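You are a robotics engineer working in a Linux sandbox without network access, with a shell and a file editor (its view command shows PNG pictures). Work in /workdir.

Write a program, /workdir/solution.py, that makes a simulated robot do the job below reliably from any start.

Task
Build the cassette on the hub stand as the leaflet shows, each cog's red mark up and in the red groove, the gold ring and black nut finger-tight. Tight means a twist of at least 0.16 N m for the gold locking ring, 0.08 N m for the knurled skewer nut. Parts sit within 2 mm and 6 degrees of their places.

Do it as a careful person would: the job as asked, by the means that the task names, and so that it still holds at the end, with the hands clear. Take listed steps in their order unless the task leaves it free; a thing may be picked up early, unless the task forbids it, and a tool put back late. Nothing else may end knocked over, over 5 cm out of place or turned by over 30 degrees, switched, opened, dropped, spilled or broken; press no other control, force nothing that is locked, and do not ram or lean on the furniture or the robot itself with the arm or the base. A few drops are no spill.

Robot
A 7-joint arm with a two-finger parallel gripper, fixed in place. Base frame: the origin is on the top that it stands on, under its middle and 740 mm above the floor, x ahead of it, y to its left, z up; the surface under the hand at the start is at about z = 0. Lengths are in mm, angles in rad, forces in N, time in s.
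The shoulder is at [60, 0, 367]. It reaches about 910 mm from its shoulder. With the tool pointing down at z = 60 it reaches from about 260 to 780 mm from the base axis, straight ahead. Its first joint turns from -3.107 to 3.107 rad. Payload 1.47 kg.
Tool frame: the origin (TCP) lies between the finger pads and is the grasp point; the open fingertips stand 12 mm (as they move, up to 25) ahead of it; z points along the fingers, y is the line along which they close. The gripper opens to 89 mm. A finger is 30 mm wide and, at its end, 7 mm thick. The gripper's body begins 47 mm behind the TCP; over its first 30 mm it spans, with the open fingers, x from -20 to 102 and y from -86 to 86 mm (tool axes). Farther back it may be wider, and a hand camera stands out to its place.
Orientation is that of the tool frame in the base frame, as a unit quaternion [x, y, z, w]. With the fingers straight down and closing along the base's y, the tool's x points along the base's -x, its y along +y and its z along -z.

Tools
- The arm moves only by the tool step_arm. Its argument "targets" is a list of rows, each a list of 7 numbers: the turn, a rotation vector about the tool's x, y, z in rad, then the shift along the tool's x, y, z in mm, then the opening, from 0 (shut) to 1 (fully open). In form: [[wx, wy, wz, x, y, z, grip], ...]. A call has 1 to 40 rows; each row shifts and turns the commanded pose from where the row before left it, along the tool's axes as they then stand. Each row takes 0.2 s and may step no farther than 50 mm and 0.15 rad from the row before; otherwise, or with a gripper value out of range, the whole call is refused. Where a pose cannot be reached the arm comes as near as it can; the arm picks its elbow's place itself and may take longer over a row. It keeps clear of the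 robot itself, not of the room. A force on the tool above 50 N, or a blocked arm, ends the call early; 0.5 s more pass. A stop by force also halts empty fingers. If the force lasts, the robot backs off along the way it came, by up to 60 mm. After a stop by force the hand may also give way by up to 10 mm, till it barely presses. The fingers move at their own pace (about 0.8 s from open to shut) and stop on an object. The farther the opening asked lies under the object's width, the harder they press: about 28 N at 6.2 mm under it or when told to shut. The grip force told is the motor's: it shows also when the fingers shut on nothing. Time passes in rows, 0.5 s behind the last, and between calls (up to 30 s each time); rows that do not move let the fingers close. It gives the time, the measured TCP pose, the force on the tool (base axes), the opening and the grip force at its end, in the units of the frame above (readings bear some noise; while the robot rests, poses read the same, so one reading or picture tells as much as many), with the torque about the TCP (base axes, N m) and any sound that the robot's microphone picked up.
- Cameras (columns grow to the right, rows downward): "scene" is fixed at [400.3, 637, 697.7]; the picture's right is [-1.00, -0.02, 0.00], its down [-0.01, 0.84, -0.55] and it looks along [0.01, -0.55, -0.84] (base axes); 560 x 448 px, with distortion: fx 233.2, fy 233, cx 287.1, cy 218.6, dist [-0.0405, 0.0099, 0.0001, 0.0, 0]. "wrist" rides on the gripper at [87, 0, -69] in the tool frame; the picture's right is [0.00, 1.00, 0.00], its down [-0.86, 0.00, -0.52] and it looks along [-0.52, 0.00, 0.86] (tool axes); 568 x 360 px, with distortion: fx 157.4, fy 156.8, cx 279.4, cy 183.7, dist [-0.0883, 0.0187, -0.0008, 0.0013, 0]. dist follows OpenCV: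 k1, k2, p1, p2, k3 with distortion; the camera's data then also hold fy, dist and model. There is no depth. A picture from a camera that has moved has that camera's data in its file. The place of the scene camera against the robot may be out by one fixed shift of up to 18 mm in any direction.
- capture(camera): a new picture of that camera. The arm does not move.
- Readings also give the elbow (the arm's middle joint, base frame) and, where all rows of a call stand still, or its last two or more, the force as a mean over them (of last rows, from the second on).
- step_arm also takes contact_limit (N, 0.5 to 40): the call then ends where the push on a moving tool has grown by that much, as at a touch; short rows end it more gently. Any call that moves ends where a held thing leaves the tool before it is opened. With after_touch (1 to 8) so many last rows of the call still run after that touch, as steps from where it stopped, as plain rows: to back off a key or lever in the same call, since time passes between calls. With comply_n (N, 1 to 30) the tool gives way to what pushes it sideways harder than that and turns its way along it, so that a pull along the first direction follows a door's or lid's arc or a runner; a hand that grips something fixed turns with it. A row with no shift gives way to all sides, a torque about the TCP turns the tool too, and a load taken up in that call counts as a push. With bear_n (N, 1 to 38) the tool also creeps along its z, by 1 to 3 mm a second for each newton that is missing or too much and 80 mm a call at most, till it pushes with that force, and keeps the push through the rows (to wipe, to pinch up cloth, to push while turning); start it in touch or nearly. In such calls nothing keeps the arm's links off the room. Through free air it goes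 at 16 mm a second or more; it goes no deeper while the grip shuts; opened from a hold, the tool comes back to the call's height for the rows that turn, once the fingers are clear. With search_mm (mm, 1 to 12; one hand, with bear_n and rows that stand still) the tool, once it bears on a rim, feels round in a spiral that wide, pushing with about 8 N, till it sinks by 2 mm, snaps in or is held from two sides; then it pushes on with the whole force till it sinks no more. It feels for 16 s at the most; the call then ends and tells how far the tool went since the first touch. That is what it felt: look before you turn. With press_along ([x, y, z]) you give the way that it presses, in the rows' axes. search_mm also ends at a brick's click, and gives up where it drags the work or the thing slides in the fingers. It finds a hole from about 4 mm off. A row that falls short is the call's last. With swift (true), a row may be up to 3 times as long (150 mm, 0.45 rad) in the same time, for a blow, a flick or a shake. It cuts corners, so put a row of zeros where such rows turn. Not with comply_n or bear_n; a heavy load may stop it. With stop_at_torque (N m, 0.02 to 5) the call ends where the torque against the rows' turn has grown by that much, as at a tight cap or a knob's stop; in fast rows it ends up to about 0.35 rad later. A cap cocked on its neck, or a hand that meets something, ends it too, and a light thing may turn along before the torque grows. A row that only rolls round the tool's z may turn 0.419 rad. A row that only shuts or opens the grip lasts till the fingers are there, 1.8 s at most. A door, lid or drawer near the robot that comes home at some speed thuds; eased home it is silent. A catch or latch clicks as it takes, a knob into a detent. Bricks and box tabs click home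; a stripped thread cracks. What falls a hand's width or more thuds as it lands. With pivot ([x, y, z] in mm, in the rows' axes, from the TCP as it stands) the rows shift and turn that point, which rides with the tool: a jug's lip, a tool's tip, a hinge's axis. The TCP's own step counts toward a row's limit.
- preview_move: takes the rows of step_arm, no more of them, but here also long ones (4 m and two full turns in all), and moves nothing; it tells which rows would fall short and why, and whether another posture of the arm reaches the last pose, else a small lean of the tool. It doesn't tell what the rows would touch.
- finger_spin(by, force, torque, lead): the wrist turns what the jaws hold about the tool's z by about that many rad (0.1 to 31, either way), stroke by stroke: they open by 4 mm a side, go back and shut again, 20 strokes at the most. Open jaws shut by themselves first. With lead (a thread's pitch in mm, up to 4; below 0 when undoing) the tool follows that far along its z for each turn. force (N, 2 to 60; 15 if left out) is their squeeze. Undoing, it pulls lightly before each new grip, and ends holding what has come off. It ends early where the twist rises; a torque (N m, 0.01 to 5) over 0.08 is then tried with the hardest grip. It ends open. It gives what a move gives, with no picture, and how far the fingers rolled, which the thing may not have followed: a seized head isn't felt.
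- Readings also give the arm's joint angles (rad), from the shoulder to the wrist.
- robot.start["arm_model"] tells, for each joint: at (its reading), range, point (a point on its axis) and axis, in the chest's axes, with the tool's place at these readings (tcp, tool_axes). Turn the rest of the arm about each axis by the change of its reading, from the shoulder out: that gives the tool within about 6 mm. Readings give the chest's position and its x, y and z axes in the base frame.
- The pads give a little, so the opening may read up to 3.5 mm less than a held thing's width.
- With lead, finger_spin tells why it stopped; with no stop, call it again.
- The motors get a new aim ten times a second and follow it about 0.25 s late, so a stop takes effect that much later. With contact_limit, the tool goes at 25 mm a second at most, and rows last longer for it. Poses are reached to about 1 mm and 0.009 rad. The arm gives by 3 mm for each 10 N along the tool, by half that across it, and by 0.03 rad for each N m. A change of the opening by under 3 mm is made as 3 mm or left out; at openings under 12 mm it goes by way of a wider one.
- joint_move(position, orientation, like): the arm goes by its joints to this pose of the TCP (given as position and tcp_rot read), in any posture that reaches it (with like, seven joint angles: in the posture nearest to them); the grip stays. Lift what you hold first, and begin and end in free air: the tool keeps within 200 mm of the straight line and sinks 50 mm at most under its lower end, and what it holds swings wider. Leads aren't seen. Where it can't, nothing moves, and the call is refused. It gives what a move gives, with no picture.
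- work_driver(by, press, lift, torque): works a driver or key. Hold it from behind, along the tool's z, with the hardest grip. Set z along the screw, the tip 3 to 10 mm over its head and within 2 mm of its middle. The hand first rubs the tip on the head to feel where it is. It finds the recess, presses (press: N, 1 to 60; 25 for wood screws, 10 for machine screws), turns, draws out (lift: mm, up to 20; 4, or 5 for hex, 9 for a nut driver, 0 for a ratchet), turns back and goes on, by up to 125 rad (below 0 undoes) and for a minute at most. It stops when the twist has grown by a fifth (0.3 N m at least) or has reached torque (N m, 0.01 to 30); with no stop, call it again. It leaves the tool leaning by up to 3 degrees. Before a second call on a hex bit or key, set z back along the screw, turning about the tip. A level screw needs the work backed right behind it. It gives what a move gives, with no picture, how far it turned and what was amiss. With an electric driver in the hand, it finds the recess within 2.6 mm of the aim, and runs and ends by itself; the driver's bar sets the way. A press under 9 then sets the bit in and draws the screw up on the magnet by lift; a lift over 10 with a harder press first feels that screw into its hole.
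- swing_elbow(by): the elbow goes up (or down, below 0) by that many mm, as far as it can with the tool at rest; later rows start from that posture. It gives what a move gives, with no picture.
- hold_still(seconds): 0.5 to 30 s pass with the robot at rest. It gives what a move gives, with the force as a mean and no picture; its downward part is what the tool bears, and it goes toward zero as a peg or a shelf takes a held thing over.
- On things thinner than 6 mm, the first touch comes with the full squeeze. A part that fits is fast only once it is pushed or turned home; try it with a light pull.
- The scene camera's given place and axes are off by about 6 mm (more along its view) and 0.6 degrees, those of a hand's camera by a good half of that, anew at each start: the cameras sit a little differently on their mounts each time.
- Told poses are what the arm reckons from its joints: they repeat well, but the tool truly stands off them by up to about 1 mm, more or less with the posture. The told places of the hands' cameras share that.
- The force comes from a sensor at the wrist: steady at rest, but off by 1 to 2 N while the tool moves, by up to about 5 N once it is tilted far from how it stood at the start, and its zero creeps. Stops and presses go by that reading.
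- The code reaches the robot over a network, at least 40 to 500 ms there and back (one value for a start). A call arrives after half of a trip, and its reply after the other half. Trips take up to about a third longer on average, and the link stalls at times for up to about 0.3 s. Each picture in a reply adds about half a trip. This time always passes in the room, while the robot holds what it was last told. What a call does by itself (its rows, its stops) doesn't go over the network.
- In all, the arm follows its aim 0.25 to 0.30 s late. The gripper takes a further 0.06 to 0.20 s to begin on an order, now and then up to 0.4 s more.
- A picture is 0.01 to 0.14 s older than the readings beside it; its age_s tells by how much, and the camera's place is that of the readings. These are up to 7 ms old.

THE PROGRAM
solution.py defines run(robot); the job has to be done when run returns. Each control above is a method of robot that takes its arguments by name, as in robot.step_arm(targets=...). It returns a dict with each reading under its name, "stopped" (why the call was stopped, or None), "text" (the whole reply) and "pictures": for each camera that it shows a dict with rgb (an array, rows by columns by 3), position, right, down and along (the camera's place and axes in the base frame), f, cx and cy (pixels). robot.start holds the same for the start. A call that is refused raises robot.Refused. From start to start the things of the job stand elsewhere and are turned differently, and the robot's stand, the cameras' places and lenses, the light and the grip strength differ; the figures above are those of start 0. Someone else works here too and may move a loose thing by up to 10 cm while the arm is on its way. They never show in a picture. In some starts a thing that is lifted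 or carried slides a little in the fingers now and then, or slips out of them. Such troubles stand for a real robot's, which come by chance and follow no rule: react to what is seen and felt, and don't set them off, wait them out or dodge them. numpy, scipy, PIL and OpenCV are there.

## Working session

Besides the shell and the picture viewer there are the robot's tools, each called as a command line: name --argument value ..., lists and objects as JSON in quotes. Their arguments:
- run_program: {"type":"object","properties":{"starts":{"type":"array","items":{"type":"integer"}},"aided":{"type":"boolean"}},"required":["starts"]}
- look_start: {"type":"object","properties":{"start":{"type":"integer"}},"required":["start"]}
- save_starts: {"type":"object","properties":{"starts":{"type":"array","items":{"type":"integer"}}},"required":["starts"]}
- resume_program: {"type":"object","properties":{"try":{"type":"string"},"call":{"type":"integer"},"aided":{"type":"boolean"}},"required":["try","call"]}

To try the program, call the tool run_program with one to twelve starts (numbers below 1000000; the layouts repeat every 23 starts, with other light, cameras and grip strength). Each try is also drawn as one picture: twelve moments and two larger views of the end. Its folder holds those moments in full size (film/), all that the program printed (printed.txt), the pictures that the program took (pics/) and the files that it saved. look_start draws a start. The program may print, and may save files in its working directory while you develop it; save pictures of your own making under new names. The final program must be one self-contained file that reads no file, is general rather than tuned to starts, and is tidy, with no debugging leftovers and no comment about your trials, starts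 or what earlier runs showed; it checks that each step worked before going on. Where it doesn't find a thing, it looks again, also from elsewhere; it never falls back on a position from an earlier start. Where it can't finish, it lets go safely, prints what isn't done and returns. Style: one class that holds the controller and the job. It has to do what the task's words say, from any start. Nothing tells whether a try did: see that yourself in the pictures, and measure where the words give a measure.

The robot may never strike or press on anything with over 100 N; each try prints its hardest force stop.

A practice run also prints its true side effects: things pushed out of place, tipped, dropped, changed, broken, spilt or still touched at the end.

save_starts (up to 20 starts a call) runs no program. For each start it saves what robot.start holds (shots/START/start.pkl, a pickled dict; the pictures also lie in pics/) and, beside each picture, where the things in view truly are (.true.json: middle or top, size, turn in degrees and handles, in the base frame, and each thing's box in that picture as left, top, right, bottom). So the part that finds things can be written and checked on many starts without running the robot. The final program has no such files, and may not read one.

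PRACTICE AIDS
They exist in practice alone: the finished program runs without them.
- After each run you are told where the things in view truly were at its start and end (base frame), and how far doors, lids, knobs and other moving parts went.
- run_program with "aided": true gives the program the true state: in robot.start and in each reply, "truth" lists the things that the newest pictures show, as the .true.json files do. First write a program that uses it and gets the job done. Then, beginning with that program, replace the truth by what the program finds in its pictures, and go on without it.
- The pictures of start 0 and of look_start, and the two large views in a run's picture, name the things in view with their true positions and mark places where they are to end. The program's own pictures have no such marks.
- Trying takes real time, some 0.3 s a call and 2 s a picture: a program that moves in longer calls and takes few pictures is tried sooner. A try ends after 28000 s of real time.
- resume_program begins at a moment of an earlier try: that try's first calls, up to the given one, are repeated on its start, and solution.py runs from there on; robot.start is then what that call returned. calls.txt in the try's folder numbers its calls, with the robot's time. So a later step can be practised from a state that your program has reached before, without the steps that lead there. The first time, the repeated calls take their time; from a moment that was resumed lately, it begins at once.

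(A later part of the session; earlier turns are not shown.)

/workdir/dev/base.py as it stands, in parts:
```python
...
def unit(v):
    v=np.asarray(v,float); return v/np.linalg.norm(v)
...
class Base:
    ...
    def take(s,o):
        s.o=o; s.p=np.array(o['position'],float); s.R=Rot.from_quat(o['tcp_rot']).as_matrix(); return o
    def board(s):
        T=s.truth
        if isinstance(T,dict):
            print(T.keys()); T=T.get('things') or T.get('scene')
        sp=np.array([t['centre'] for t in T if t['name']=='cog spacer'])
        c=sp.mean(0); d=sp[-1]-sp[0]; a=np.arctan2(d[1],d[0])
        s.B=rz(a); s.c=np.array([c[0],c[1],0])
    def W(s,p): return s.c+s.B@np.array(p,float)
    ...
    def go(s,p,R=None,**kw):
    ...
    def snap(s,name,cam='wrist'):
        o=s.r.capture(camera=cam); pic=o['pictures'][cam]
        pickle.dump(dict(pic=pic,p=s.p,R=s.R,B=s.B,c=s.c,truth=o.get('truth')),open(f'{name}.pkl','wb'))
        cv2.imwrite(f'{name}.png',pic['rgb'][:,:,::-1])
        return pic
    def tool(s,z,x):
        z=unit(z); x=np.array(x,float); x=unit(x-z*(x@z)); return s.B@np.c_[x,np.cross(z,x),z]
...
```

```bash
cd /workdir; ls runs/004_start1 runs/004_start1/*/; cat runs/004_start1/calls.txt | head -20; cat > tmp/mont.py <<'E'
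import sys,cv2,numpy as np
out=sys.argv[1]; cols=int(sys.argv[2]); sc=float(sys.argv[3])
ims=[cv2.imread(f) for f in sys.argv[4:]]
ims=[cv2.resize(i,None,fx=sc,fy=sc,interpolation=cv2.INTER_CUBIC) for i in ims]
h=max(i.shape[0] for i in ims); w=max(i.shape[1] for i in ims)
ims=[np.pad(i,((0,h-i.shape[0]),(0,w-i.shape[1]),(0,0))) for i in ims]
for i,f in zip(ims,sys.argv[4:]): cv2.putText(i,f.split('/')[-1],(5,15),0,0.5,(0,255,255),1)
while len(ims)%cols: ims.append(ims[0]*0)
cv2.imwrite(out,np.vstack([np.hstack(ims[i:i+cols]) for i in range(0,len(ims),cols)]))
E
cd runs/004_start1; python3 ../../tmp/mont.py ../../tmp/v.png 3 1 a?.png s0.png
```

```text
runs/004_start1:
a0.pkl
a0.png
a1.pkl
a1.png
a2.pkl
a2.png
a3.pkl
a3.png
a4.pkl
a4.png
a5.pkl
a5.png
a6.pkl
a6.png
calls.txt
film
film.png
pics
printed.txt
s0.pkl
s0.png
solution.py

runs/004_start1/film/:
00_0s.png
01_0s.png
02_6s.png
03_6s.png
04_6s.png
05_11s.png
06_11s.png
07_15s.png
08_15s.png
09_15s.png
10_15s.png
11_15s.png

runs/004_start1/pics/:
000_scene.json
000_scene.png
000_wrist.json
000_wrist.png
002_wrist.json
002_wrist.png
005_wrist.json
005_wrist.png
007_wrist.json
007_wrist.png
009_wrist.json
009_wrist.png
012_wrist.json
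012_wrist.png
014_wrist.json
014_wrist.png
016_wrist.json
016_wrist.png
017_scene.json
017_scene.png
1 3.0 s step_arm
2 3.0 s capture
3 6.0 s step_arm
4 6.1 s capture
5 7.3 s step_arm
6 7.4 s capture
7 9.4 s step_arm
8 9.4 s capture
9 11.2 s step_arm
10 11.3 s capture
11 12.8 s step_arm
12 13.0 s capture
13 14.4 s step_arm
14 14.5 s capture
15 14.6 s capture
```

View /workdir/tmp/v.png

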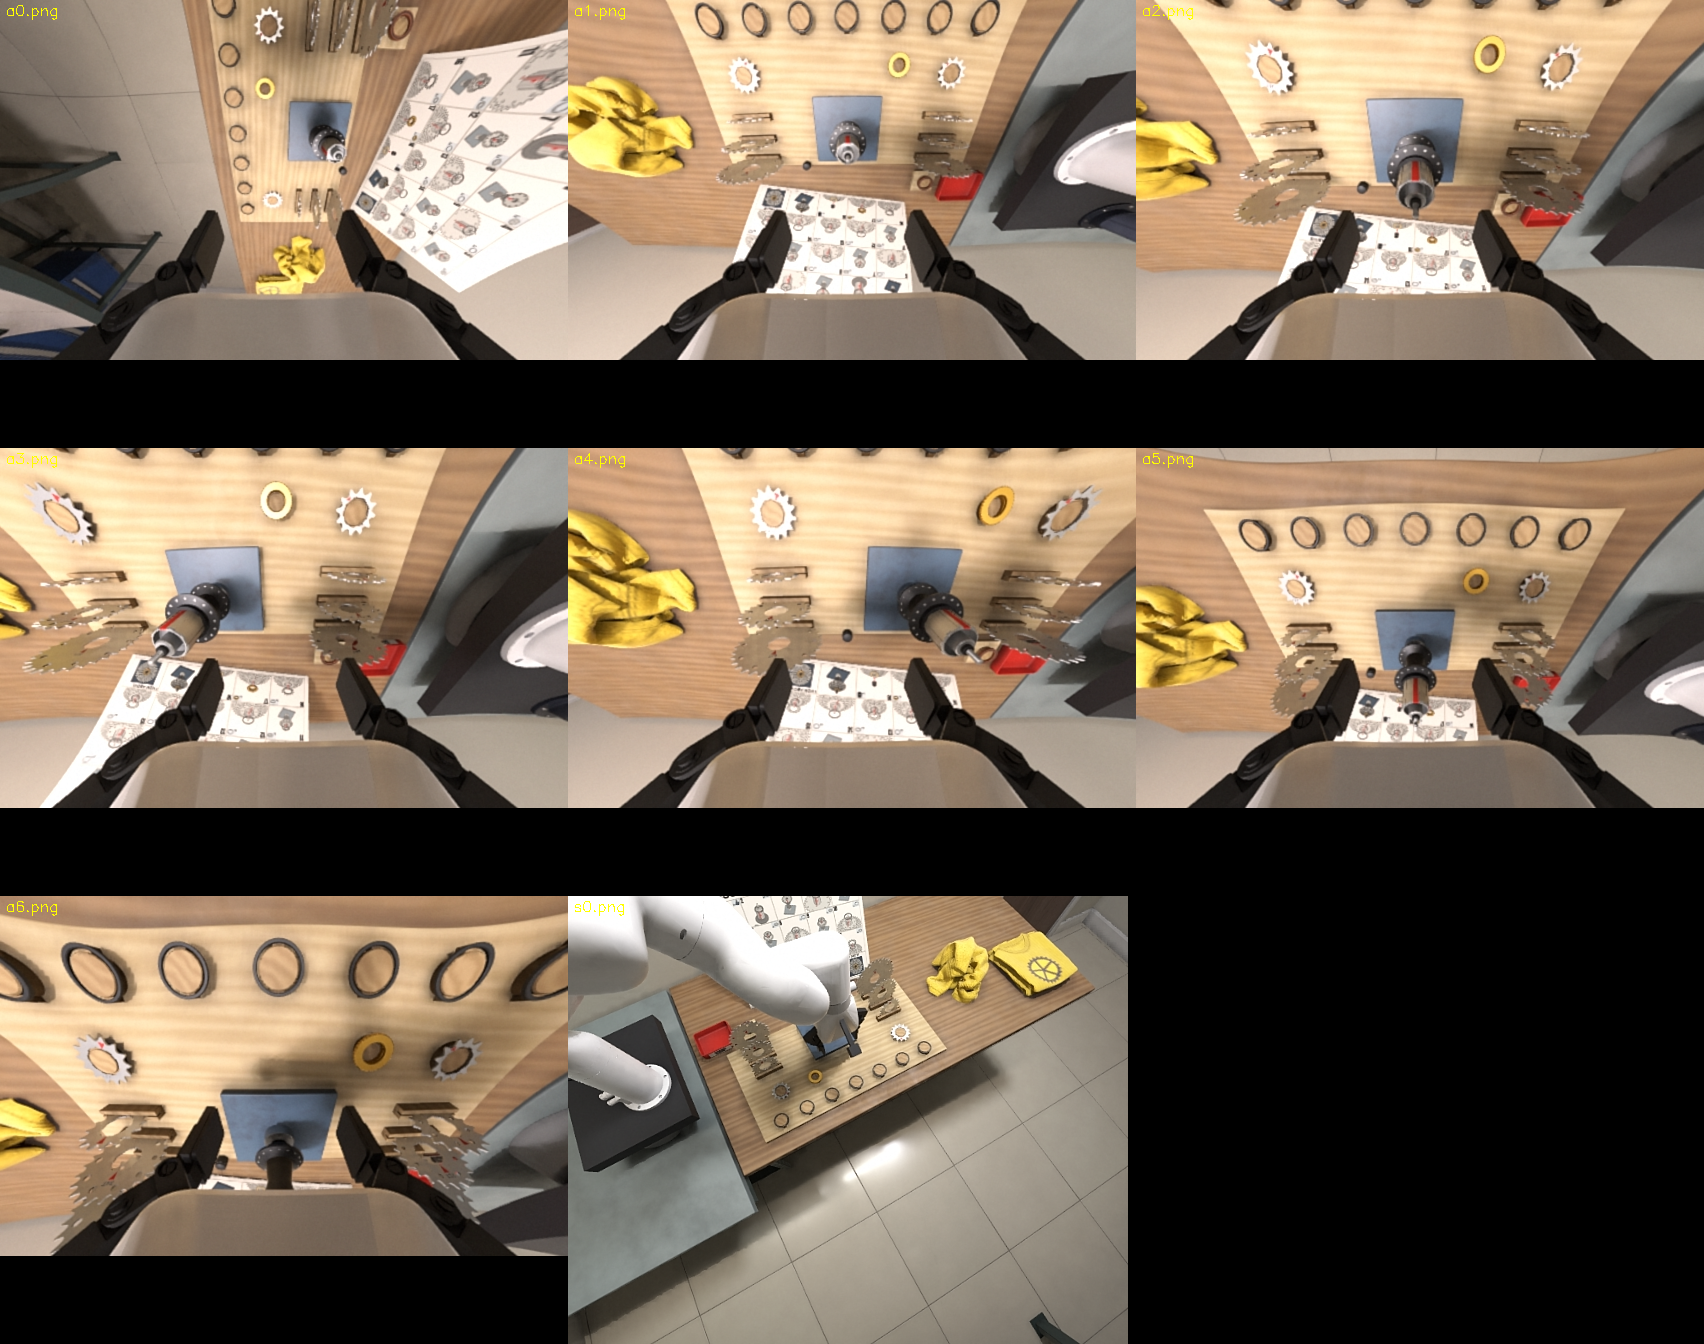

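```bash
cd /workdir; cat > dev/cam.py <<'E'
import numpy as np, cv2, pickle
def K(p): return np.array([[p['f'],0,p['cx']],[0,p['fy'],p['cy']],[0,0,1.]])
def Rc(p): return np.array([p['right'],p['down'],p['along']],float)
def proj(p,X):
    X=np.asarray(X,float); q=(X-p['position'])@Rc(p).T
    x=q[...,0]/q[...,2]; y=q[...,1]/q[...,2]; k1,k2,p1,p2,k3=p['dist']; r=x*x+y*y
    d=1+k1*r+k2*r*r+k3*r**3
    return np.stack([p['f']*(x*d+2*p1*x*y+p2*(r+2*x*x))+p['cx'],p['fy']*(y*d+p1*(r+2*y*y)+2*p2*x*y)+p['cy']],-1)
def ray(p,uv):
    u=cv2.undistortPointsIter(np.array(uv,float).reshape(-1,1,2),K(p),np.array(p['dist'],float),None,None,(3,50,1e-9)).reshape(-1,2)
    d=np.c_[u,np.ones(len(u))]@Rc(p); return d/np.linalg.norm(d,axis=1)[:,None]
def onz(p,uv,z):
    d=ray(p,uv); return p['position']+d*((z-p['position'][2])/d[:,2])[:,None]
def tri(obs):
    A=np.zeros((3,3));b=np.zeros(3)
    for p,uv in obs:
        d=ray(p,uv)[0]; M=np.eye(3)-np.outer(d,d); A+=M; b+=M@p['position']
    return np.linalg.solve(A,b)
def load(f): return pickle.load(open(f,'rb'))
def rect(p,o,ex,ey,w,h,res):
    u=(np.arange(int(w*res))+.5)/res-w/2; v=(np.arange(int(h*res))+.5)/res-h/2
    X=np.array(o,float)+u[None,:,None]*np.array(ex,float)+v[:,None,None]*np.array(ey,float)
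    m=proj(p,X).astype(np.float32)
    return cv2.remap(p['rgb'],m[...,0],m[...,1],cv2.INTER_CUBIC)
def save(f,im): cv2.imwrite(f,im[:,:,::-1] if im.ndim==3 else im)
E
cat > tmp/l.py <<'E'
import sys; sys.path.insert(0,'dev')
from cam import *
a0,a1,a2,a3,a4,a5=[load(f'runs/004_start1/a{i}.pkl') for i in range(6)]
B,c=a1['B'],a1['c']
tb=lambda X:((X-c)@B).round(1)
print(tb(onz(a1['pic'],[(192,186),(337,202)],0)))
sc=load('shots/1/start.pkl')['pictures']
print(tb(tri([(a0['pic'],(460,292)),(sc['wrist'],(470,311))])))
print('hubtop',tb(tri([(a3['pic'],(148,662-448)),(a4['pic'],(979-568,660-448)),(a2['pic'],(1417-1136,212))])))
print('plate',tb(onz(a2['pic'],[(1367-1136,99),(1463-1136,99),(1456-1136,182),(1374-1136,182)],18)))
E
python3 tmp/l.py; python3 tmp/mont.py tmp/v.png 2 1.6 runs/004_start1/a0.png runs/004_start1/pics/000_wrist.png runs/004_start1/a3.png runs/004_start1/a4.png
```

```text
[[ 252.7  342.1    0. ]
 [-168.5  401.3    0. ]]
[259.6 537.4 249.3]
hubtop [  0.8 188.6 184.3]
plate [[ 70.3 120.8  18. ]
 [-67.9 121.1  18. ]
 [-75.  260.4  18. ]
 [ 77.8 260.2  18. ]]
```

View /workdir/tmp/v.png

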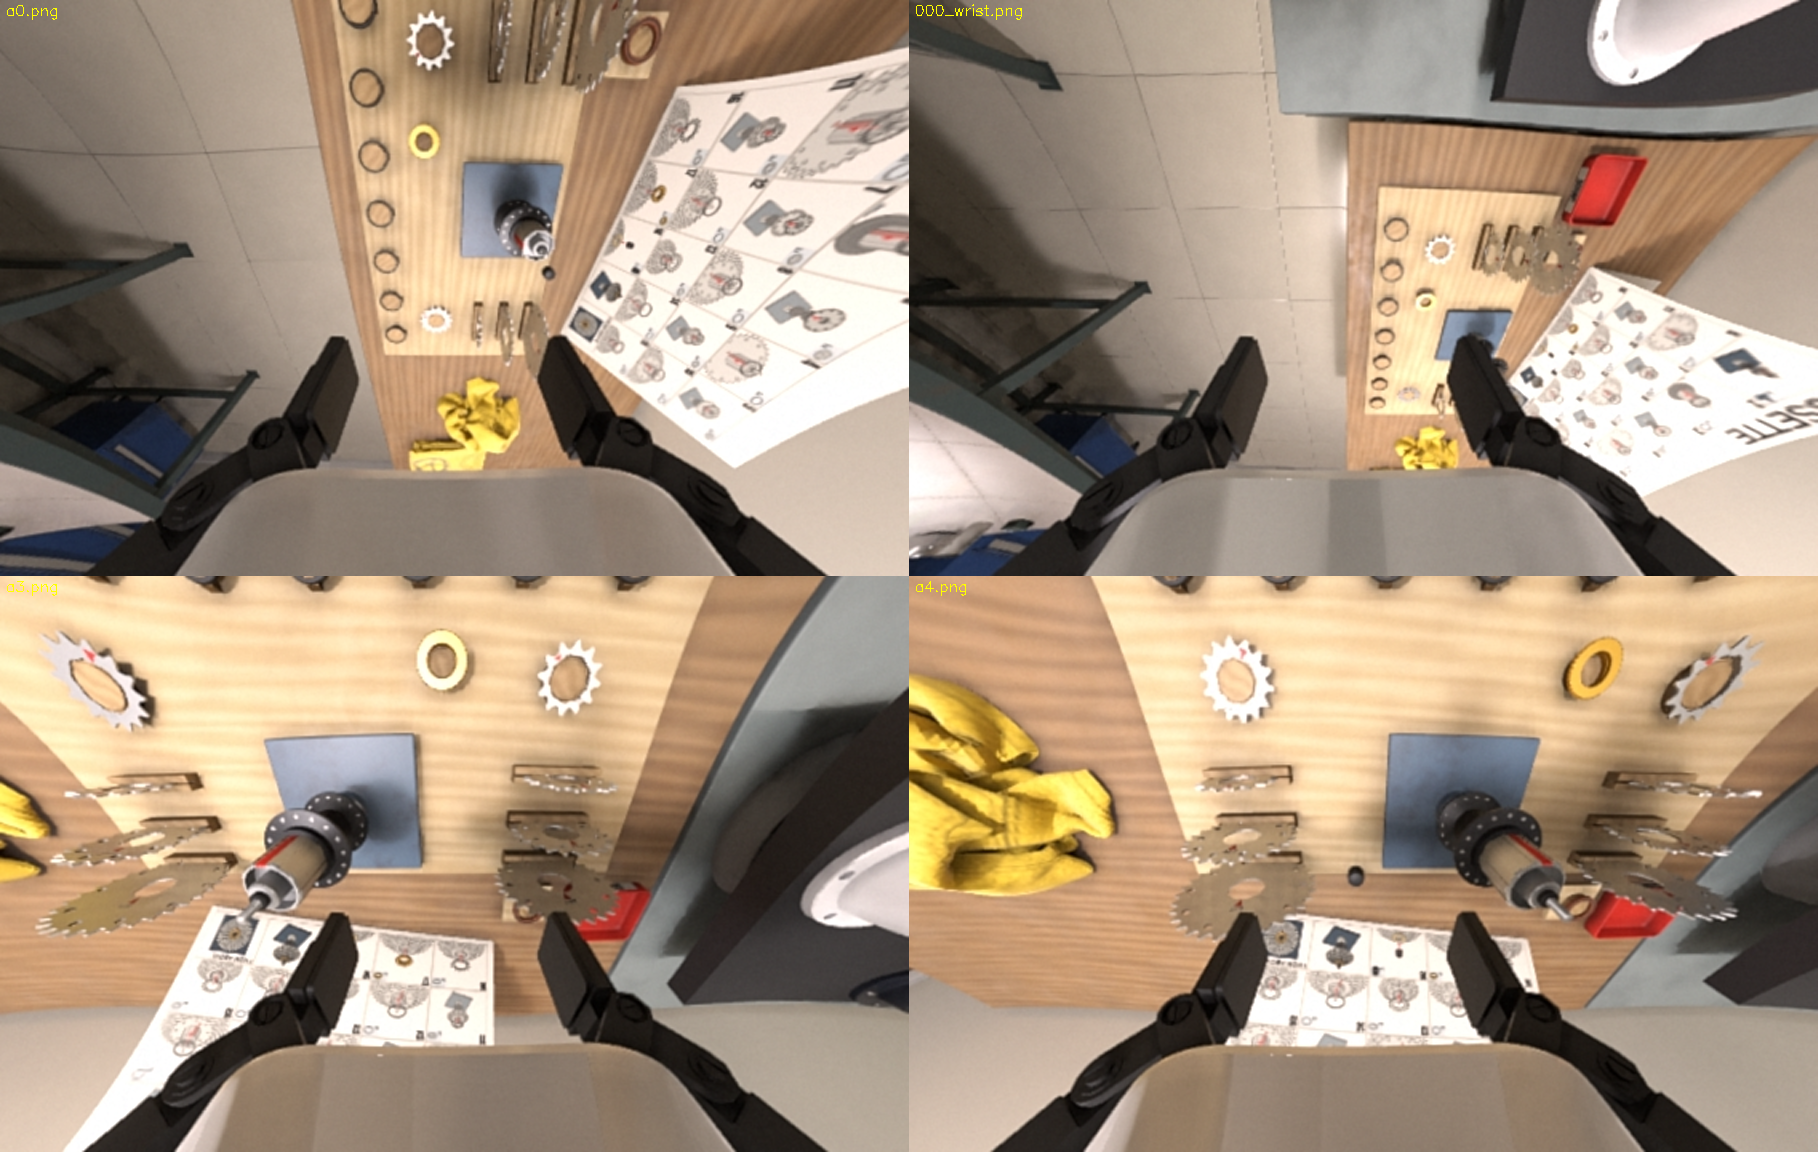

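```bash
cd /workdir; cat > dev/e1.py <<'E'
def run(robot):
    s=Base(robot); s.board()
    D=s.tool([0,0,-1],[0,-1,0])
    s.go(s.W([0,100,380]),s.tool([0,0,-1],[-1,-.3,0]))
    R=s.tool([0.1,0.75,-0.66],[0,0,1])
    o=robot.joint_move(position=list(s.W([40,280,290])),orientation=list(Rot.from_matrix(R).as_quat())); s.take(o); print(o['text'])
    s.snap('b0')
    k=1
    for x,y,z in [(-100,310,290),(40,290,290),(160,280,290),(160,280,220),(40,300,220),(-100,320,220)]:
        s.go(s.W([x,y,z]),R); s.snap(f'b{k}'); k+=1
    s.snap('s0','scene')
E
cat dev/base.py dev/e1.py > solution.py
```

```text
(no output)
```

run_program --starts '[1]' --aided true

```text
start 1: the program ran to its end; ended at 17 s after 16 calls; force stops 0; side effects: none; picture: runs/005_start1/film.png
truly, at the start (base frame, mm): cog spacer middle [314.0, -224.0, 24.0], turned -1.0 degrees; thirty two tooth cog middle [759.0, 18.0, 78.0], turned 179.0 degrees; cog spacer middle [392.0, -226.0, 24.0], turned -1.0 degrees; twenty eight tooth cog middle [349.0, 27.0, 70.0], turned 179.0 degrees; cog spacer middle [470.0, -228.0, 24.0], turned -1.0 degrees; twenty four tooth cog middle [758.0, -29.0, 62.0], turned 179.0 degrees; cog spacer middle [548.0, -230.0, 24.0], turned -1.0 degrees; twenty one tooth cog middle [348.0, -20.0, 56.0], turned 179.0 degrees; cog spacer middle [626.0, -231.0, 24.0], turned -1.0 degrees; eighteen tooth cog middle [347.0, -67.0, 50.0], turned 179.0 degrees; cog spacer middle [704.0, -233.0, 24.0], turned -1.0 degrees; sixteen tooth cog middle [757.0, -76.0, 46.0], turned 179.0 degrees; cog spacer middle [782.0, -235.0, 24.0], turned -1.0 degrees; fourteen tooth cog middle [750.0, -154.0, 21.0], turned -26.0 degrees; twelve tooth cog middle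 [350.0, -145.0, 22.0], turned 39.0 degrees; gold locking ring middle [455.0, -157.0, 25.0], turned -1.0 degrees
truly, at the end (base frame, mm): cog spacer middle [314.0, -224.0, 24.0], turned -1.0 degrees; thirty two tooth cog middle [759.0, 18.0, 78.0], turned 179.0 degrees; cog spacer middle [392.0, -226.0, 24.0], turned -1.0 degrees; twenty eight tooth cog middle [349.0, 27.0, 70.0], turned 179.0 degrees; cog spacer middle [470.0, -228.0, 24.0], turned -1.0 degrees; twenty four tooth cog middle [758.0, -29.0, 62.0], turned 179.0 degrees; cog spacer middle [548.0, -230.0, 24.0], turned -1.0 degrees; twenty one tooth cog middle [348.0, -20.0, 56.0], turned 179.0 degrees; cog spacer middle [626.0, -231.0, 24.0], turned -1.0 degrees; eighteen tooth cog middle [347.0, -67.0, 50.0], turned 179.0 degrees; cog spacer middle [704.0, -233.0, 24.0], turned -1.0 degrees; sixteen tooth cog middle [757.0, -76.0, 46.0], turned 179.0 degrees; cog spacer middle [782.0, -235.0, 24.0], turned -1.0 degrees; fourteen tooth cog middle [750.0, -154.0, 21.0], turned -26.0 degrees; twelve tooth cog middle [350.0, -145.0, 22.0], turned 39.0 degrees; gold locking ring middle [455.0, -157.0, 25.0], turned -1.0 degrees
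go [ 550.3 -129.6  380. ] -> [ 550.4 -129.5  380.6] err [0.05 0.1  0.6 ] [-0.0062  0.0012 -0.0011] F [0.1, -0.2, 0.2] stop None q [-0.702, 0.108, 0.471, 1.77, -0.056, 1.274, 2.658] []
time: 8.2
position: [594.6, 49.3, 289.8]
tcp_rot: [0.692, 0.592, 0.315, -0.268]
force: [0.0, -0.3, 0.1]
wrist_torque: [-0.05, 0.02, -0.01]
finger_gap: 88.8
grasp_force: 0.1
joint angles: [-0.841, 0.379, 0.709, 1.95, 0.726, 1.042, -2.007]
elbow: [181.9, -86.0, 623.9]
chest position: [-0.1, -0.1, 367.1]
chest axes: [[1.0, 0.0, 0.0], [0.0, 1.0, 0.0], [0.0, 0.0, 1.0]]
go [455.3  82.7 290. ] -> [454.8  82.6 290.4] err [-0.51 -0.09  0.4 ] [-0.0027 -0.0045 -0.0047] F [-0.1, 0.0, -0.1] stop None q [-0.937, -0.18, 0.71, 2.452, 1.068, 1.22, -2.258] []
go [594.8  59.4 290. ] -> [595.9  60.2 288.7] err [ 1.1   0.79 -1.3 ] [0.0038 0.005  0.0076] F [-0.1, -0.1, -0.1] stop None q [-0.808, 0.384, 0.696, 1.946, 0.733, 1.037, -1.998] []
go [714.5  46.6 290. ] -> [714.4  46.1 289.4] err [-0.14 -0.49 -0.6 ] [-0.001   0.0007  0.0008] F [0.0, -0.5, 0.3] stop None q [-0.585, 0.773, 0.595, 1.372, 0.503, 1.126, -1.782] []
go [714.5  46.6 220. ] -> [714.   46.5 221.4] err [-0.54 -0.09  1.4 ] [ 0.0006 -0.0027 -0.0023] F [0.0, 0.0, -0.1] stop None q [-0.576, 0.862, 0.581, 1.419, 0.504, 1.019, -1.869] []
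go [595.   69.4 220. ] -> [594.6  70.2 219.6] err [-0.44  0.79 -0.4 ] [-0.0008 -0.0039 -0.0029] F [-0.1, 0.0, -0.2] stop None q [-0.794, 0.517, 0.719, 2.007, 0.721, 0.855, -2.079] []
go [455.5  92.7 220. ] -> [455.8  92.2 221. ] err [ 0.25 -0.49  1.  ] [ 0.0029  0.0027 -0.0044] F [0.0, -0.2, 0.1] stop None q [-0.99, 0.047, 0.845, 2.492, 1.084, 0.974, -2.361] []
```

```bash
cd /workdir/runs/005_start1; python3 ../../tmp/mont.py ../../tmp/v.png 2 1.6 b[0-6].png s0.png
```

```text
(no output)
```

View /workdir/tmp/v.png

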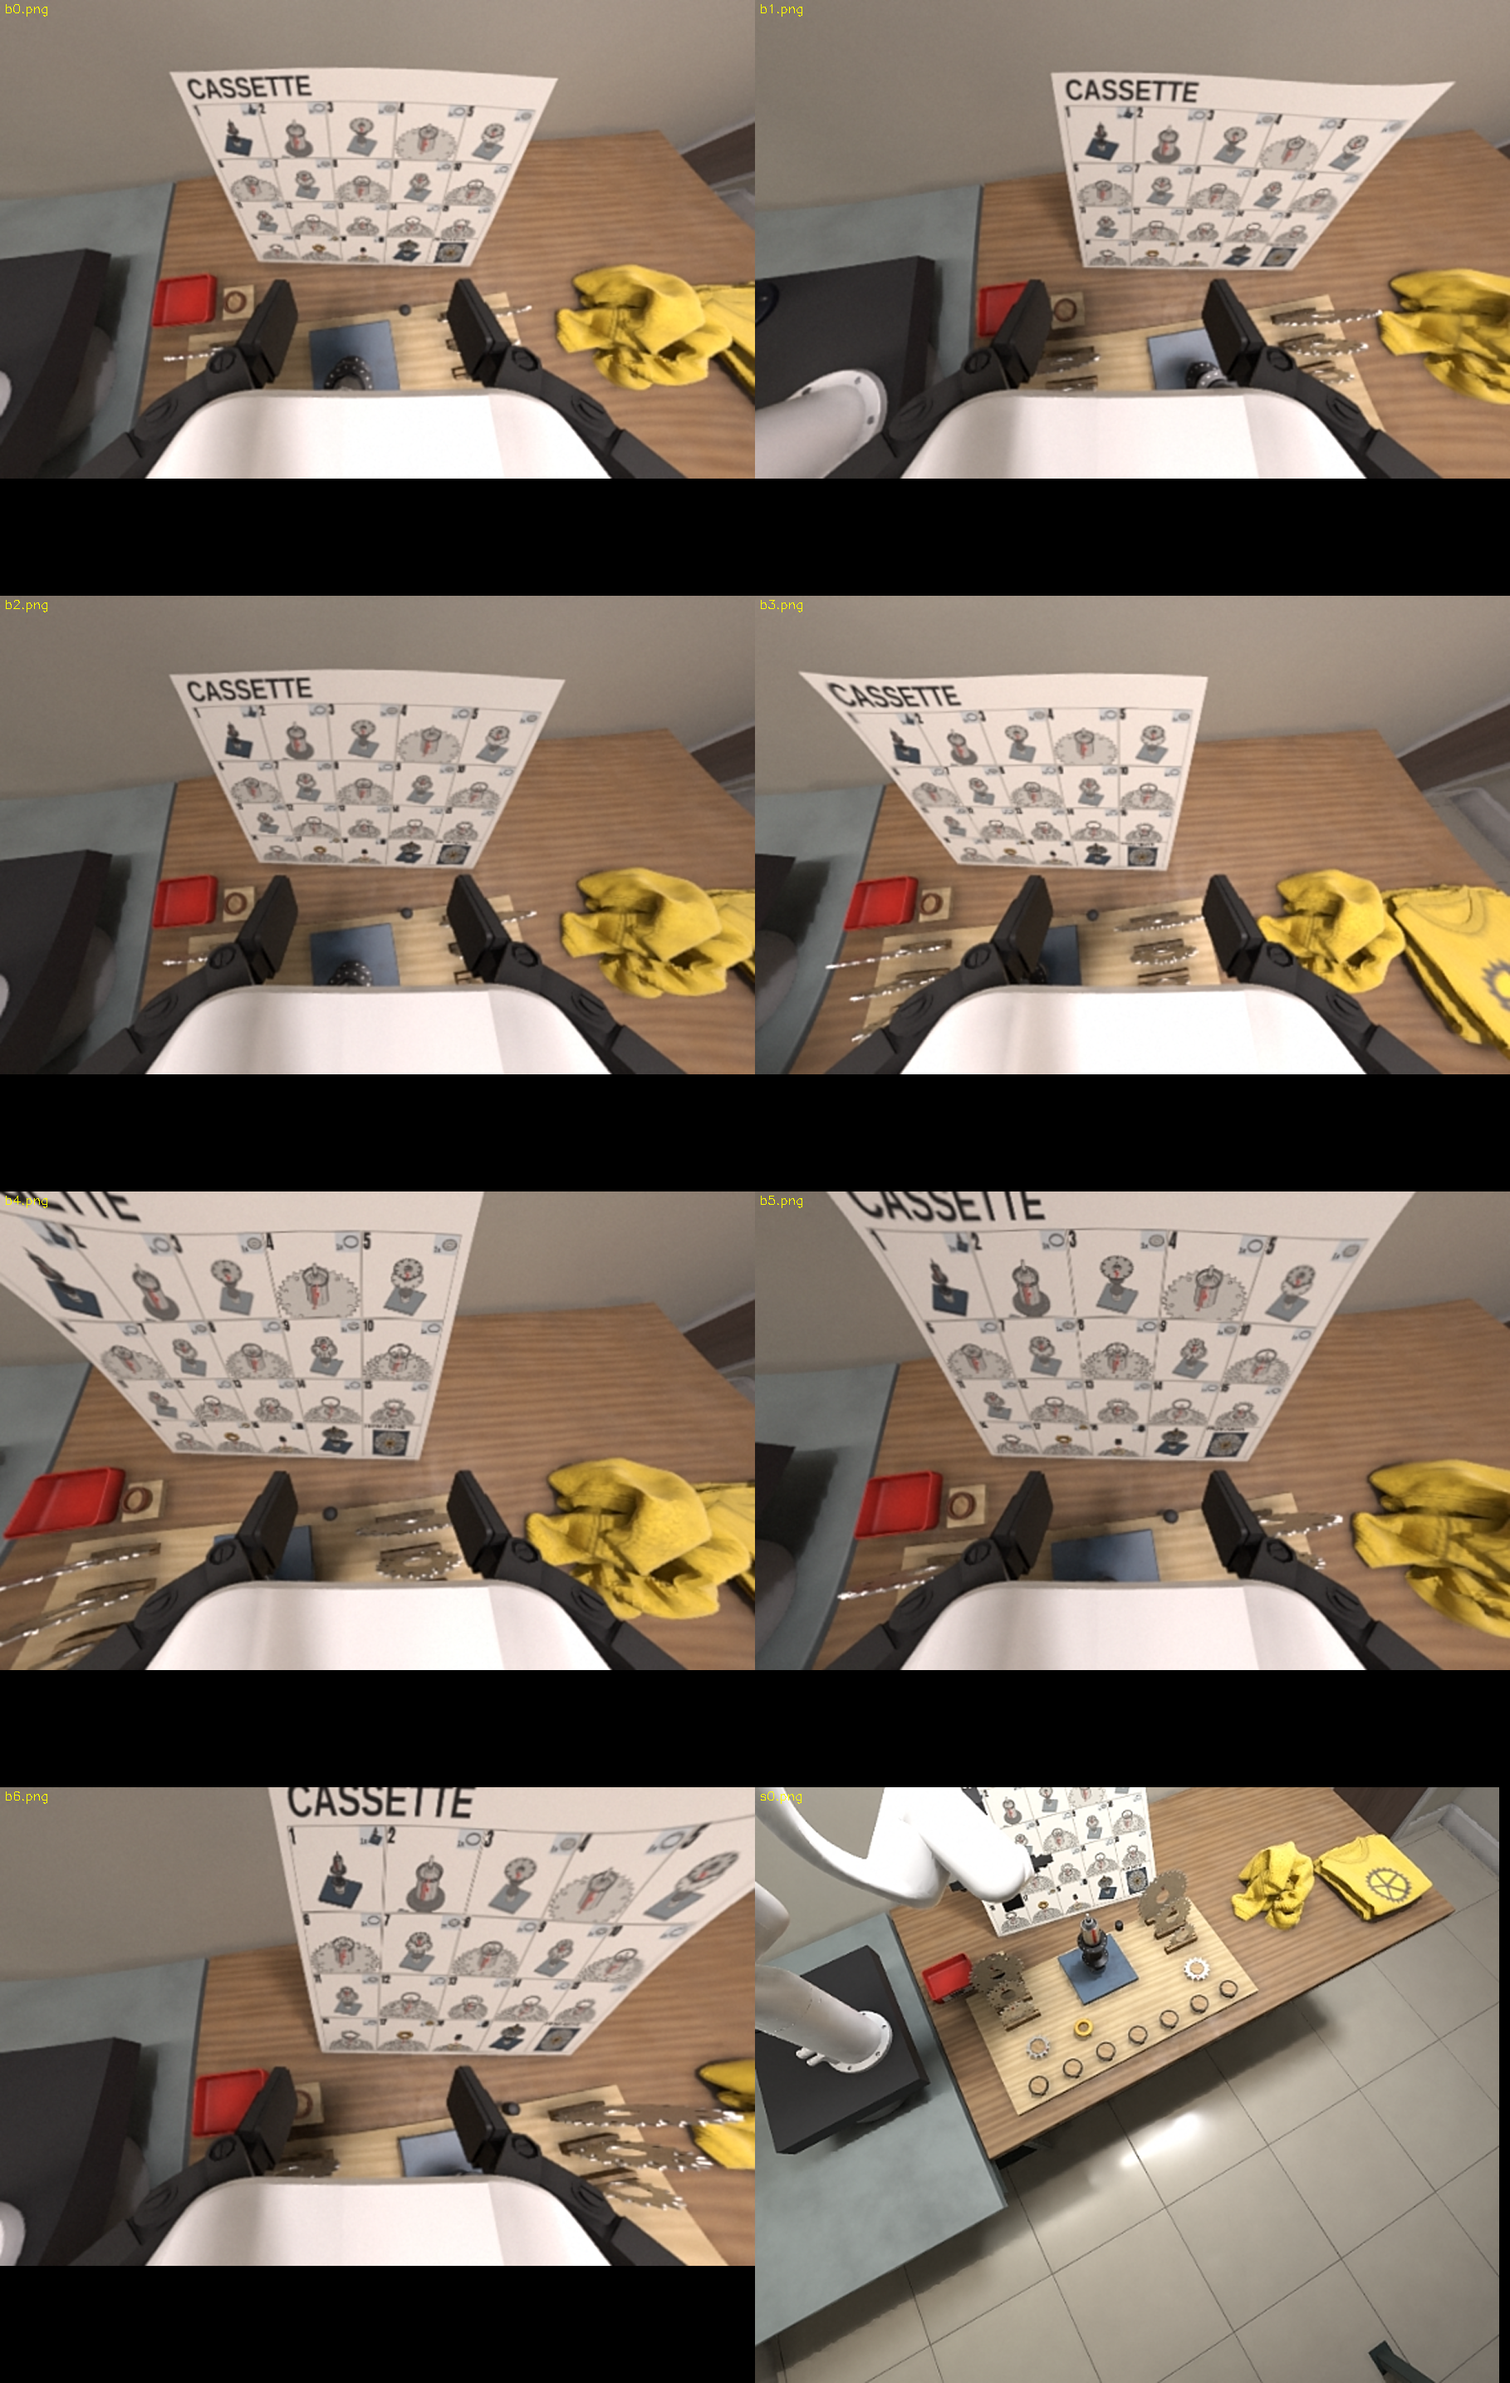

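```bash
cd /workdir; cat > tmp/l.py <<'E'
import sys; sys.path.insert(0,'dev')
from cam import *
b=[load(f'runs/005_start1/b{i}.pkl') for i in range(7)]
B,c=b[0]['B'],b[0]['c']
tb=lambda X:((X-c)@B).round(1)
k=1818/1526/1.6
def q(i,x,y): return (b[i]['pic'],((x-763*(i%2))*k,(y-602*(i//2))*k))
TL=tri([q(0,172,73),q(1,1062,74),q(3,808,679)])
TR=tri([q(0,563,80),q(1,1470,83),q(3,1220,684)])
BL=tri([q(0,262,263),q(1,1094,269),q(3,972,871),q(6,325,2072)])
BR=tri([q(0,475,268),q(1,1305,272),q(3,1179,879),q(6,577,2076)])
for X in (TL,TR,BL,BR): print(tb(X))
E
python3 tmp/l.py
```

```text
[-146.1  553.8  263.8]
[268.8 489.4 261.9]
[-174.1  411.4   -8.3]
[244.6 341.7   3.2]
```

```bash
cd /workdir; cat > dev/e1.py <<'E'
def run(robot):
    s=Base(robot); s.board()
    s.go(s.W([0,100,380]),s.tool([0,0,-1],[-1,-.3,0]))
    BL=np.array([-170,403,0.]); ex=np.array([.989,-.146,0]); up=unit([22,149,263]); n=np.cross(ex,up)
    R=s.tool(-n,[0,0,1])
    o=robot.joint_move(position=list(s.W([40,280,290])),orientation=list(Rot.from_matrix(R).as_quat())); s.take(o)
    k=0
    R=s.tool(-n*0.9-up*0.4,[0,0,1])
    for v,us in [(190,(40,125,210,295,380)),(130,(380,295,210,125,40))]:
      for u in us:
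        s.go(s.W(BL+ex*u+up*v+n*40),R); s.snap(f'b{k}'); k+=1
    s.go(s.W([-60,300,330]),R)
    R=s.tool([0.05,0.4,-0.9],[0,0,1])
    for u in (80,170,250,330):
        s.go(s.W(BL+ex*u+up*60+n*55),R); s.snap(f'b{k}'); k+=1
    s.snap('s0','scene')
E
cat dev/base.py dev/e1.py > solution.py
```

```text
(no output)
```

run_program --starts '[1]' --aided true

```text
start 1: the program ran to its end; ended at 31 s after 32 calls; force stops 0; side effects: none; picture: runs/006_start1/film.png
truly, at the start (base frame, mm): cog spacer middle [314.0, -224.0, 24.0], turned -1.0 degrees; thirty two tooth cog middle [759.0, 18.0, 78.0], turned 179.0 degrees; cog spacer middle [392.0, -226.0, 24.0], turned -1.0 degrees; twenty eight tooth cog middle [349.0, 27.0, 70.0], turned 179.0 degrees; cog spacer middle [470.0, -228.0, 24.0], turned -1.0 degrees; twenty four tooth cog middle [758.0, -29.0, 62.0], turned 179.0 degrees; cog spacer middle [548.0, -230.0, 24.0], turned -1.0 degrees; twenty one tooth cog middle [348.0, -20.0, 56.0], turned 179.0 degrees; cog spacer middle [626.0, -231.0, 24.0], turned -1.0 degrees; eighteen tooth cog middle [347.0, -67.0, 50.0], turned 179.0 degrees; cog spacer middle [704.0, -233.0, 24.0], turned -1.0 degrees; sixteen tooth cog middle [757.0, -76.0, 46.0], turned 179.0 degrees; cog spacer middle [782.0, -235.0, 24.0], turned -1.0 degrees; fourteen tooth cog middle [750.0, -154.0, 21.0], turned -26.0 degrees; twelve tooth cog middle [350.0, -145.0, 22.0], turned 39.0 degrees; gold locking ring middle [455.0, -157.0, 25.0], turned -1.0 degrees
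truly, at the end (base frame, mm): cog spacer middle [314.0, -224.0, 24.0], turned -1.0 degrees; thirty two tooth cog middle [759.0, 18.0, 78.0], turned 179.0 degrees; cog spacer middle [392.0, -226.0, 24.0], turned -1.0 degrees; twenty eight tooth cog middle [349.0, 27.0, 70.0], turned 179.0 degrees; cog spacer middle [470.0, -228.0, 24.0], turned -1.0 degrees; twenty four tooth cog middle [758.0, -29.0, 62.0], turned 179.0 degrees; cog spacer middle [548.0, -230.0, 24.0], turned -1.0 degrees; twenty one tooth cog middle [348.0, -20.0, 56.0], turned 179.0 degrees; cog spacer middle [626.0, -231.0, 24.0], turned -1.0 degrees; eighteen tooth cog middle [347.0, -67.0, 50.0], turned 179.0 degrees; cog spacer middle [704.0, -233.0, 24.0], turned -1.0 degrees; sixteen tooth cog middle [757.0, -76.0, 46.0], turned 179.0 degrees; cog spacer middle [782.0, -235.0, 24.0], turned -1.0 degrees; fourteen tooth cog middle [750.0, -154.0, 21.0], turned -26.0 degrees; twelve tooth cog middle [350.0, -145.0, 22.0], turned 39.0 degrees; gold locking ring middle [455.0, -157.0, 25.0], turned -1.0 degrees
4.8] err [ 1.41 -0.02  0.05] [-0.0004  0.0018  0.0009] F [0.1, -0.4, 0.4] stop None q [-0.588, 0.403, 0.909, 2.299, 0.7, 0.41, -1.785] []
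go [604.5 200.6 184.7] -> [603.2 201.2 185.8] err [-1.34  0.56  1.05] [-0.0034 -0.0015  0.0026] F [-0.1, -0.2, 0.2] stop None q [-0.443, 0.571, 0.714, 2.009, 0.482, 0.518, -1.656] []
go [688.3 186.3 184.7] -> [688.3 185.8 184.7] err [ 0.01 -0.46 -0.05] [-0.0034 -0.0015  0.0026] F [0.0, -0.3, 0.0] stop None q [-0.323, 0.78, 0.583, 1.623, 0.333, 0.686, -1.566] []
go [772.  171.9 184.7] -> [772.  172.2 184.4] err [-0.04  0.32 -0.35] [ 0.0061  0.0048 -0.001 ] F [-0.2, -0.3, -0.2] stop None q [-0.192, 1.068, 0.503, 1.063, 0.23, 0.941, -1.489] []
go [767.  142.5 132.7] -> [767.4 142.1 133.1] err [ 0.41 -0.39  0.42] [-0.003  -0.0029 -0.0024] F [-0.2, -0.2, 0.1] stop None q [-0.241, 1.119, 0.501, 1.121, 0.232, 0.867, -1.574] []
go [683.2 156.9 132.7] -> [683.9 156.9 132.3] err [ 0.66  0.03 -0.38] [ 0.003  -0.0003 -0.0028] F [-0.1, -0.1, 0.2] stop None q [-0.38, 0.869, 0.592, 1.651, 0.321, 0.618, -1.649] []
go [599.5 171.3 132.7] -> [598.8 170.4 131.5] err [-0.69 -0.85 -1.18] [-0.0033 -0.0007 -0.0001] F [0.1, -0.1, 0.1] stop None q [-0.492, 0.684, 0.702, 2.033, 0.461, 0.438, -1.754] []
go [515.7 185.6 132.7] -> [515.9 185.9 133.3] err [0.16 0.27 0.62] [ 0.0008 -0.0055 -0.0001] F [-0.4, 0.0, 0.0] stop None q [-0.67, 0.571, 0.922, 2.34, 0.62, 0.276, -1.868] []
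go [432.  200.  132.7] -> [431.8 199.5 132.8] err [-0.19 -0.52  0.12] [-0.0013  0.0068 -0.0005] F [-0.1, 0.1, -0.3] stop None q [-0.892, 0.532, 1.22, 2.602, 0.778, 0.12, -1.951] []
go [495.1  71.8 330. ] -> [495.4  71.7 329.8] err [ 0.33 -0.06 -0.2 ] [ 0.0012 -0.001   0.0044] F [-0.1, 0.1, -0.1] stop None q [-2.032, 0.34, 2.004, 2.3, 0.403, 0.929, -1.662] []
go [463.3 146.1  79.4] -> [463.6 146.   79.1] err [ 0.29 -0.14 -0.29] [ 0.0048 -0.     -0.0027] F [-0.4, -0.7, -0.3] stop None q [-1.979, -0.62, 2.227, 2.372, 1.515, 0.836, -2.372] []
go [552.  130.9  79.4] -> [550.9 132.4  80.3] err [-1.09  1.49  0.91] [-0.0054  0.0009  0.0032] F [0.0, -0.1, 0.0] stop None q [-2.175, -0.799, 2.258, 2.072, 1.422, 0.969, -2.278] []
go [630.8 117.4  79.4] -> [631.2 117.2  79.6] err [ 0.39 -0.17  0.21] [ 0.0017 -0.0007  0.0015] F [0.0, 0.0, 0.1] stop None q [-2.36, -0.976, 2.278, 1.751, 1.388, 1.094, -2.187] []
go [709.6 103.8  79.4] -> [709.6 104.1  79.7] err [-0.04  0.26  0.31] [ 0.0021  0.0008 -0.0055] F [-0.3, -0.1, 0.3] stop None q [-2.555, -1.161, 2.29, 1.358, 1.363, 1.199, -2.046] []
```

```bash
cd /workdir; cat > tmp/l.py <<'E'
import sys; sys.path.insert(0,'dev')
from cam import *
b=[load(f'runs/006_start1/b{i}.pkl') for i in range(14)]
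B,c=b[0]['B'],b[0]['c']
BL=np.array([-170,403,0.]); ex=np.array([.989,-.146,0]); up=np.array([22,149,263.]); up/=np.linalg.norm(up)
def v(i,u,vv,w,h): return rect(b[i]['pic'],c+B@(BL+ex*u+up*vv),B@ex,-B@up,w,h,4)
rows=[np.hstack([v(i,u,232,90,75) for i,u in zip(range(5),(48,128,210,292,372))]),
np.hstack([v(i,u,168,90,75) for i,u in zip(range(9,4,-1),(48,128,210,292,372))]),
np.hstack([v(i,u,103,90,75) for i,u in zip(range(9,4,-1),(48,128,210,292,372))]),
np.hstack([v(i,u,38,90,75) for i,u in zip((10,11,12,13,13),(48,128,210,292,372))])]
save('tmp/v.png',np.vstack(rows))
E
python3 tmp/l.py
```

```text
(no output)
```

View /workdir/tmp/v.png

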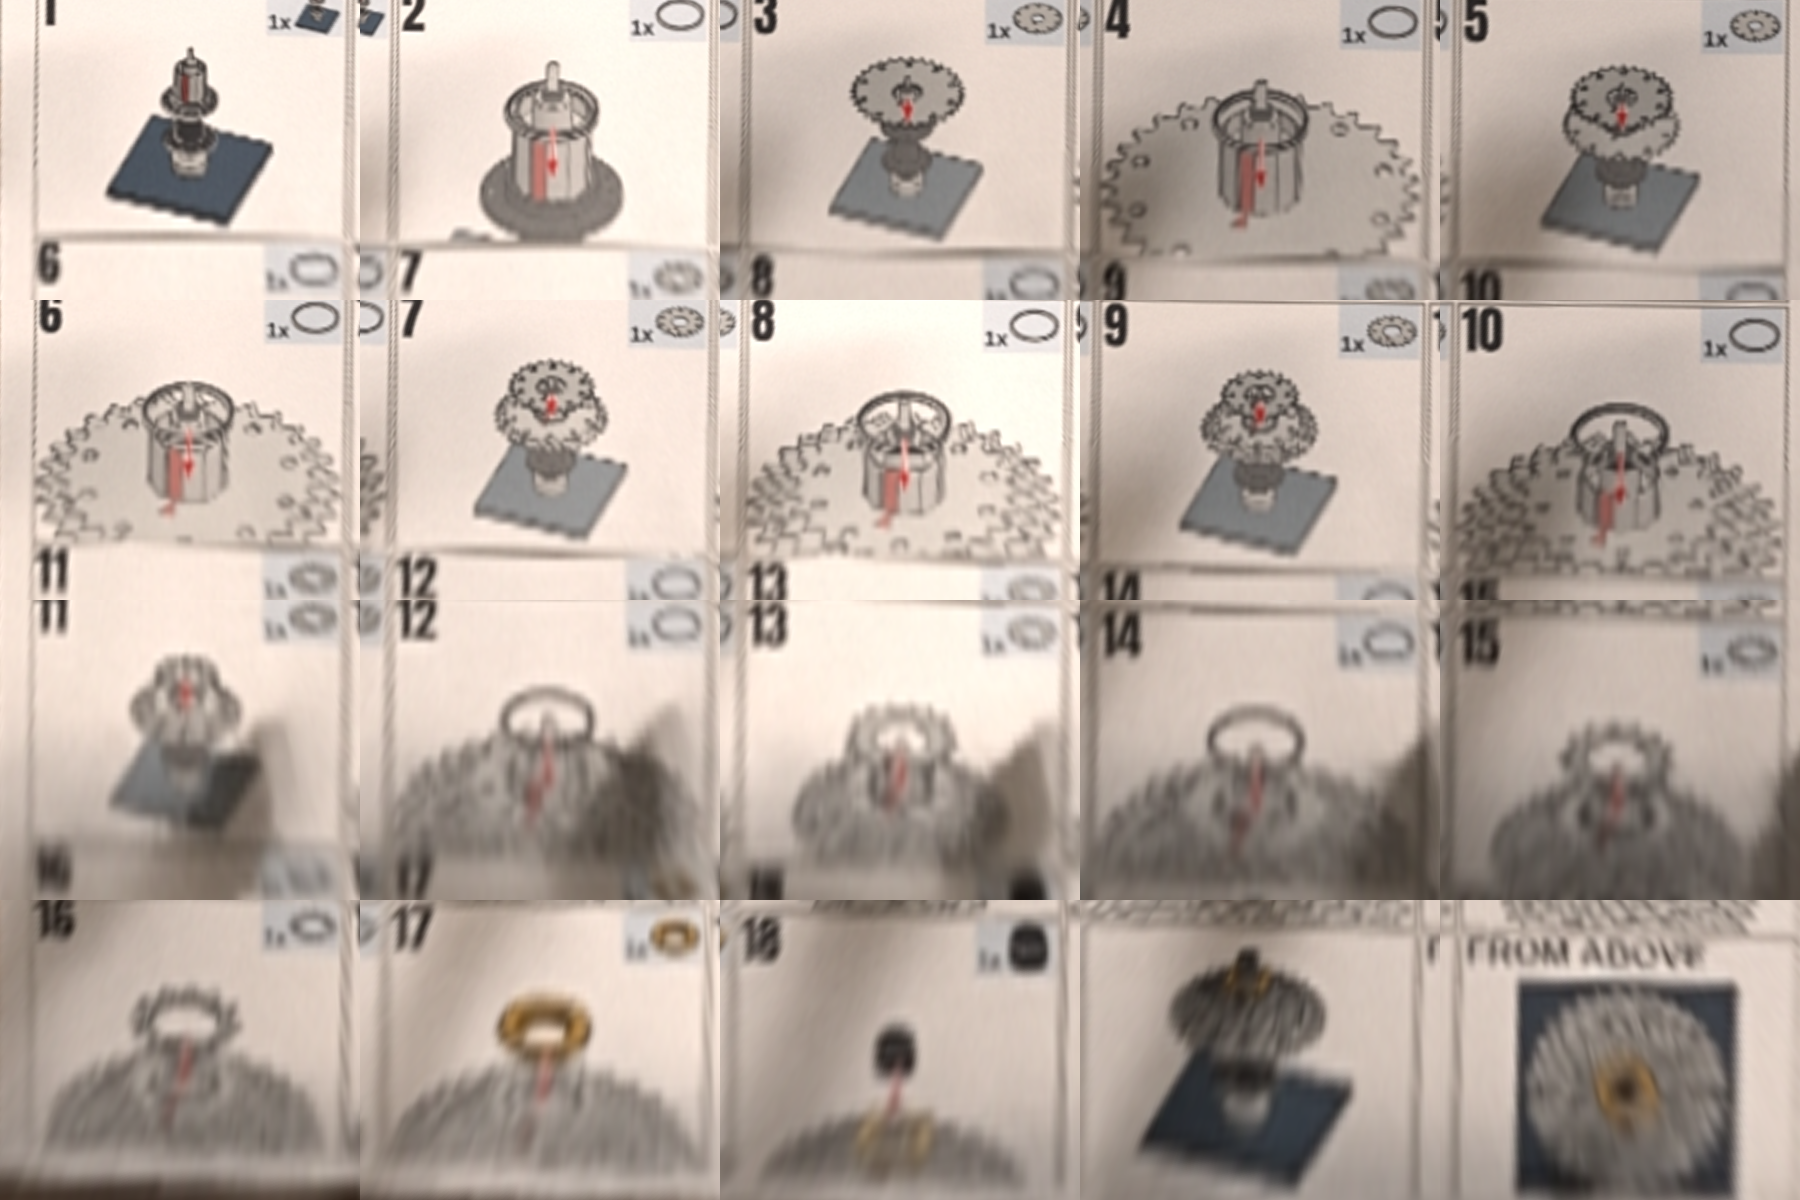

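```bash
cd /workdir; cat > dev/e1.py <<'E'
def run(robot):
    s=Base(robot); s.board()
    s.go(s.W([0,50,330]),s.tool([0,0,-1],[-1,-.3,0]))
    D=s.tool([0,0,-1],[0,-1,0])
    s.go(s.W([0,50,300]),D)
    k=0
    def sn(p,R):
        nonlocal k
        s.go(s.W(p),R); s.snap(f'c{k:02d}'); k+=1
    sn([0,190,215],D)
    sn([0,250,215],D)
    sn([0,275,205],D)
    s.go(s.W([0,250,260]),D)
    s.go(s.W([0,100,260]),D)
    sn([0,150,170],D)
    T=s.tool([0,0.5,-0.86],[0,-1,0])
    sn([0,150,140],T)
    sn([0,150,110],T)
    s.go(s.W([0,90,140]),D)
    sn([0,60,45],D)
    sn([-95,130,55],D)
    s.go(s.W([-95,90,140]),D)
    sn([-200,110,50],D)
    sn([-205,125,70],T)
    sn([-205,160,130],T)
    sn([-205,200,170],T)
    s.go(s.W([-200,60,220]),D)
    s.go(s.W([200,60,220]),D)
    sn([200,110,50],D)
    sn([205,125,70],T)
    sn([205,160,130],T)
    sn([205,200,175],T)
    sn([205,260,185],D)
    sn([100,300,200],D)
    sn([100,300,60],s.tool([0,0,-1],[0,-1,0])) if False else None
    s.snap('s0','scene')
E
cat dev/base.py dev/e1.py > solution.py
```

```text
(no output)
```

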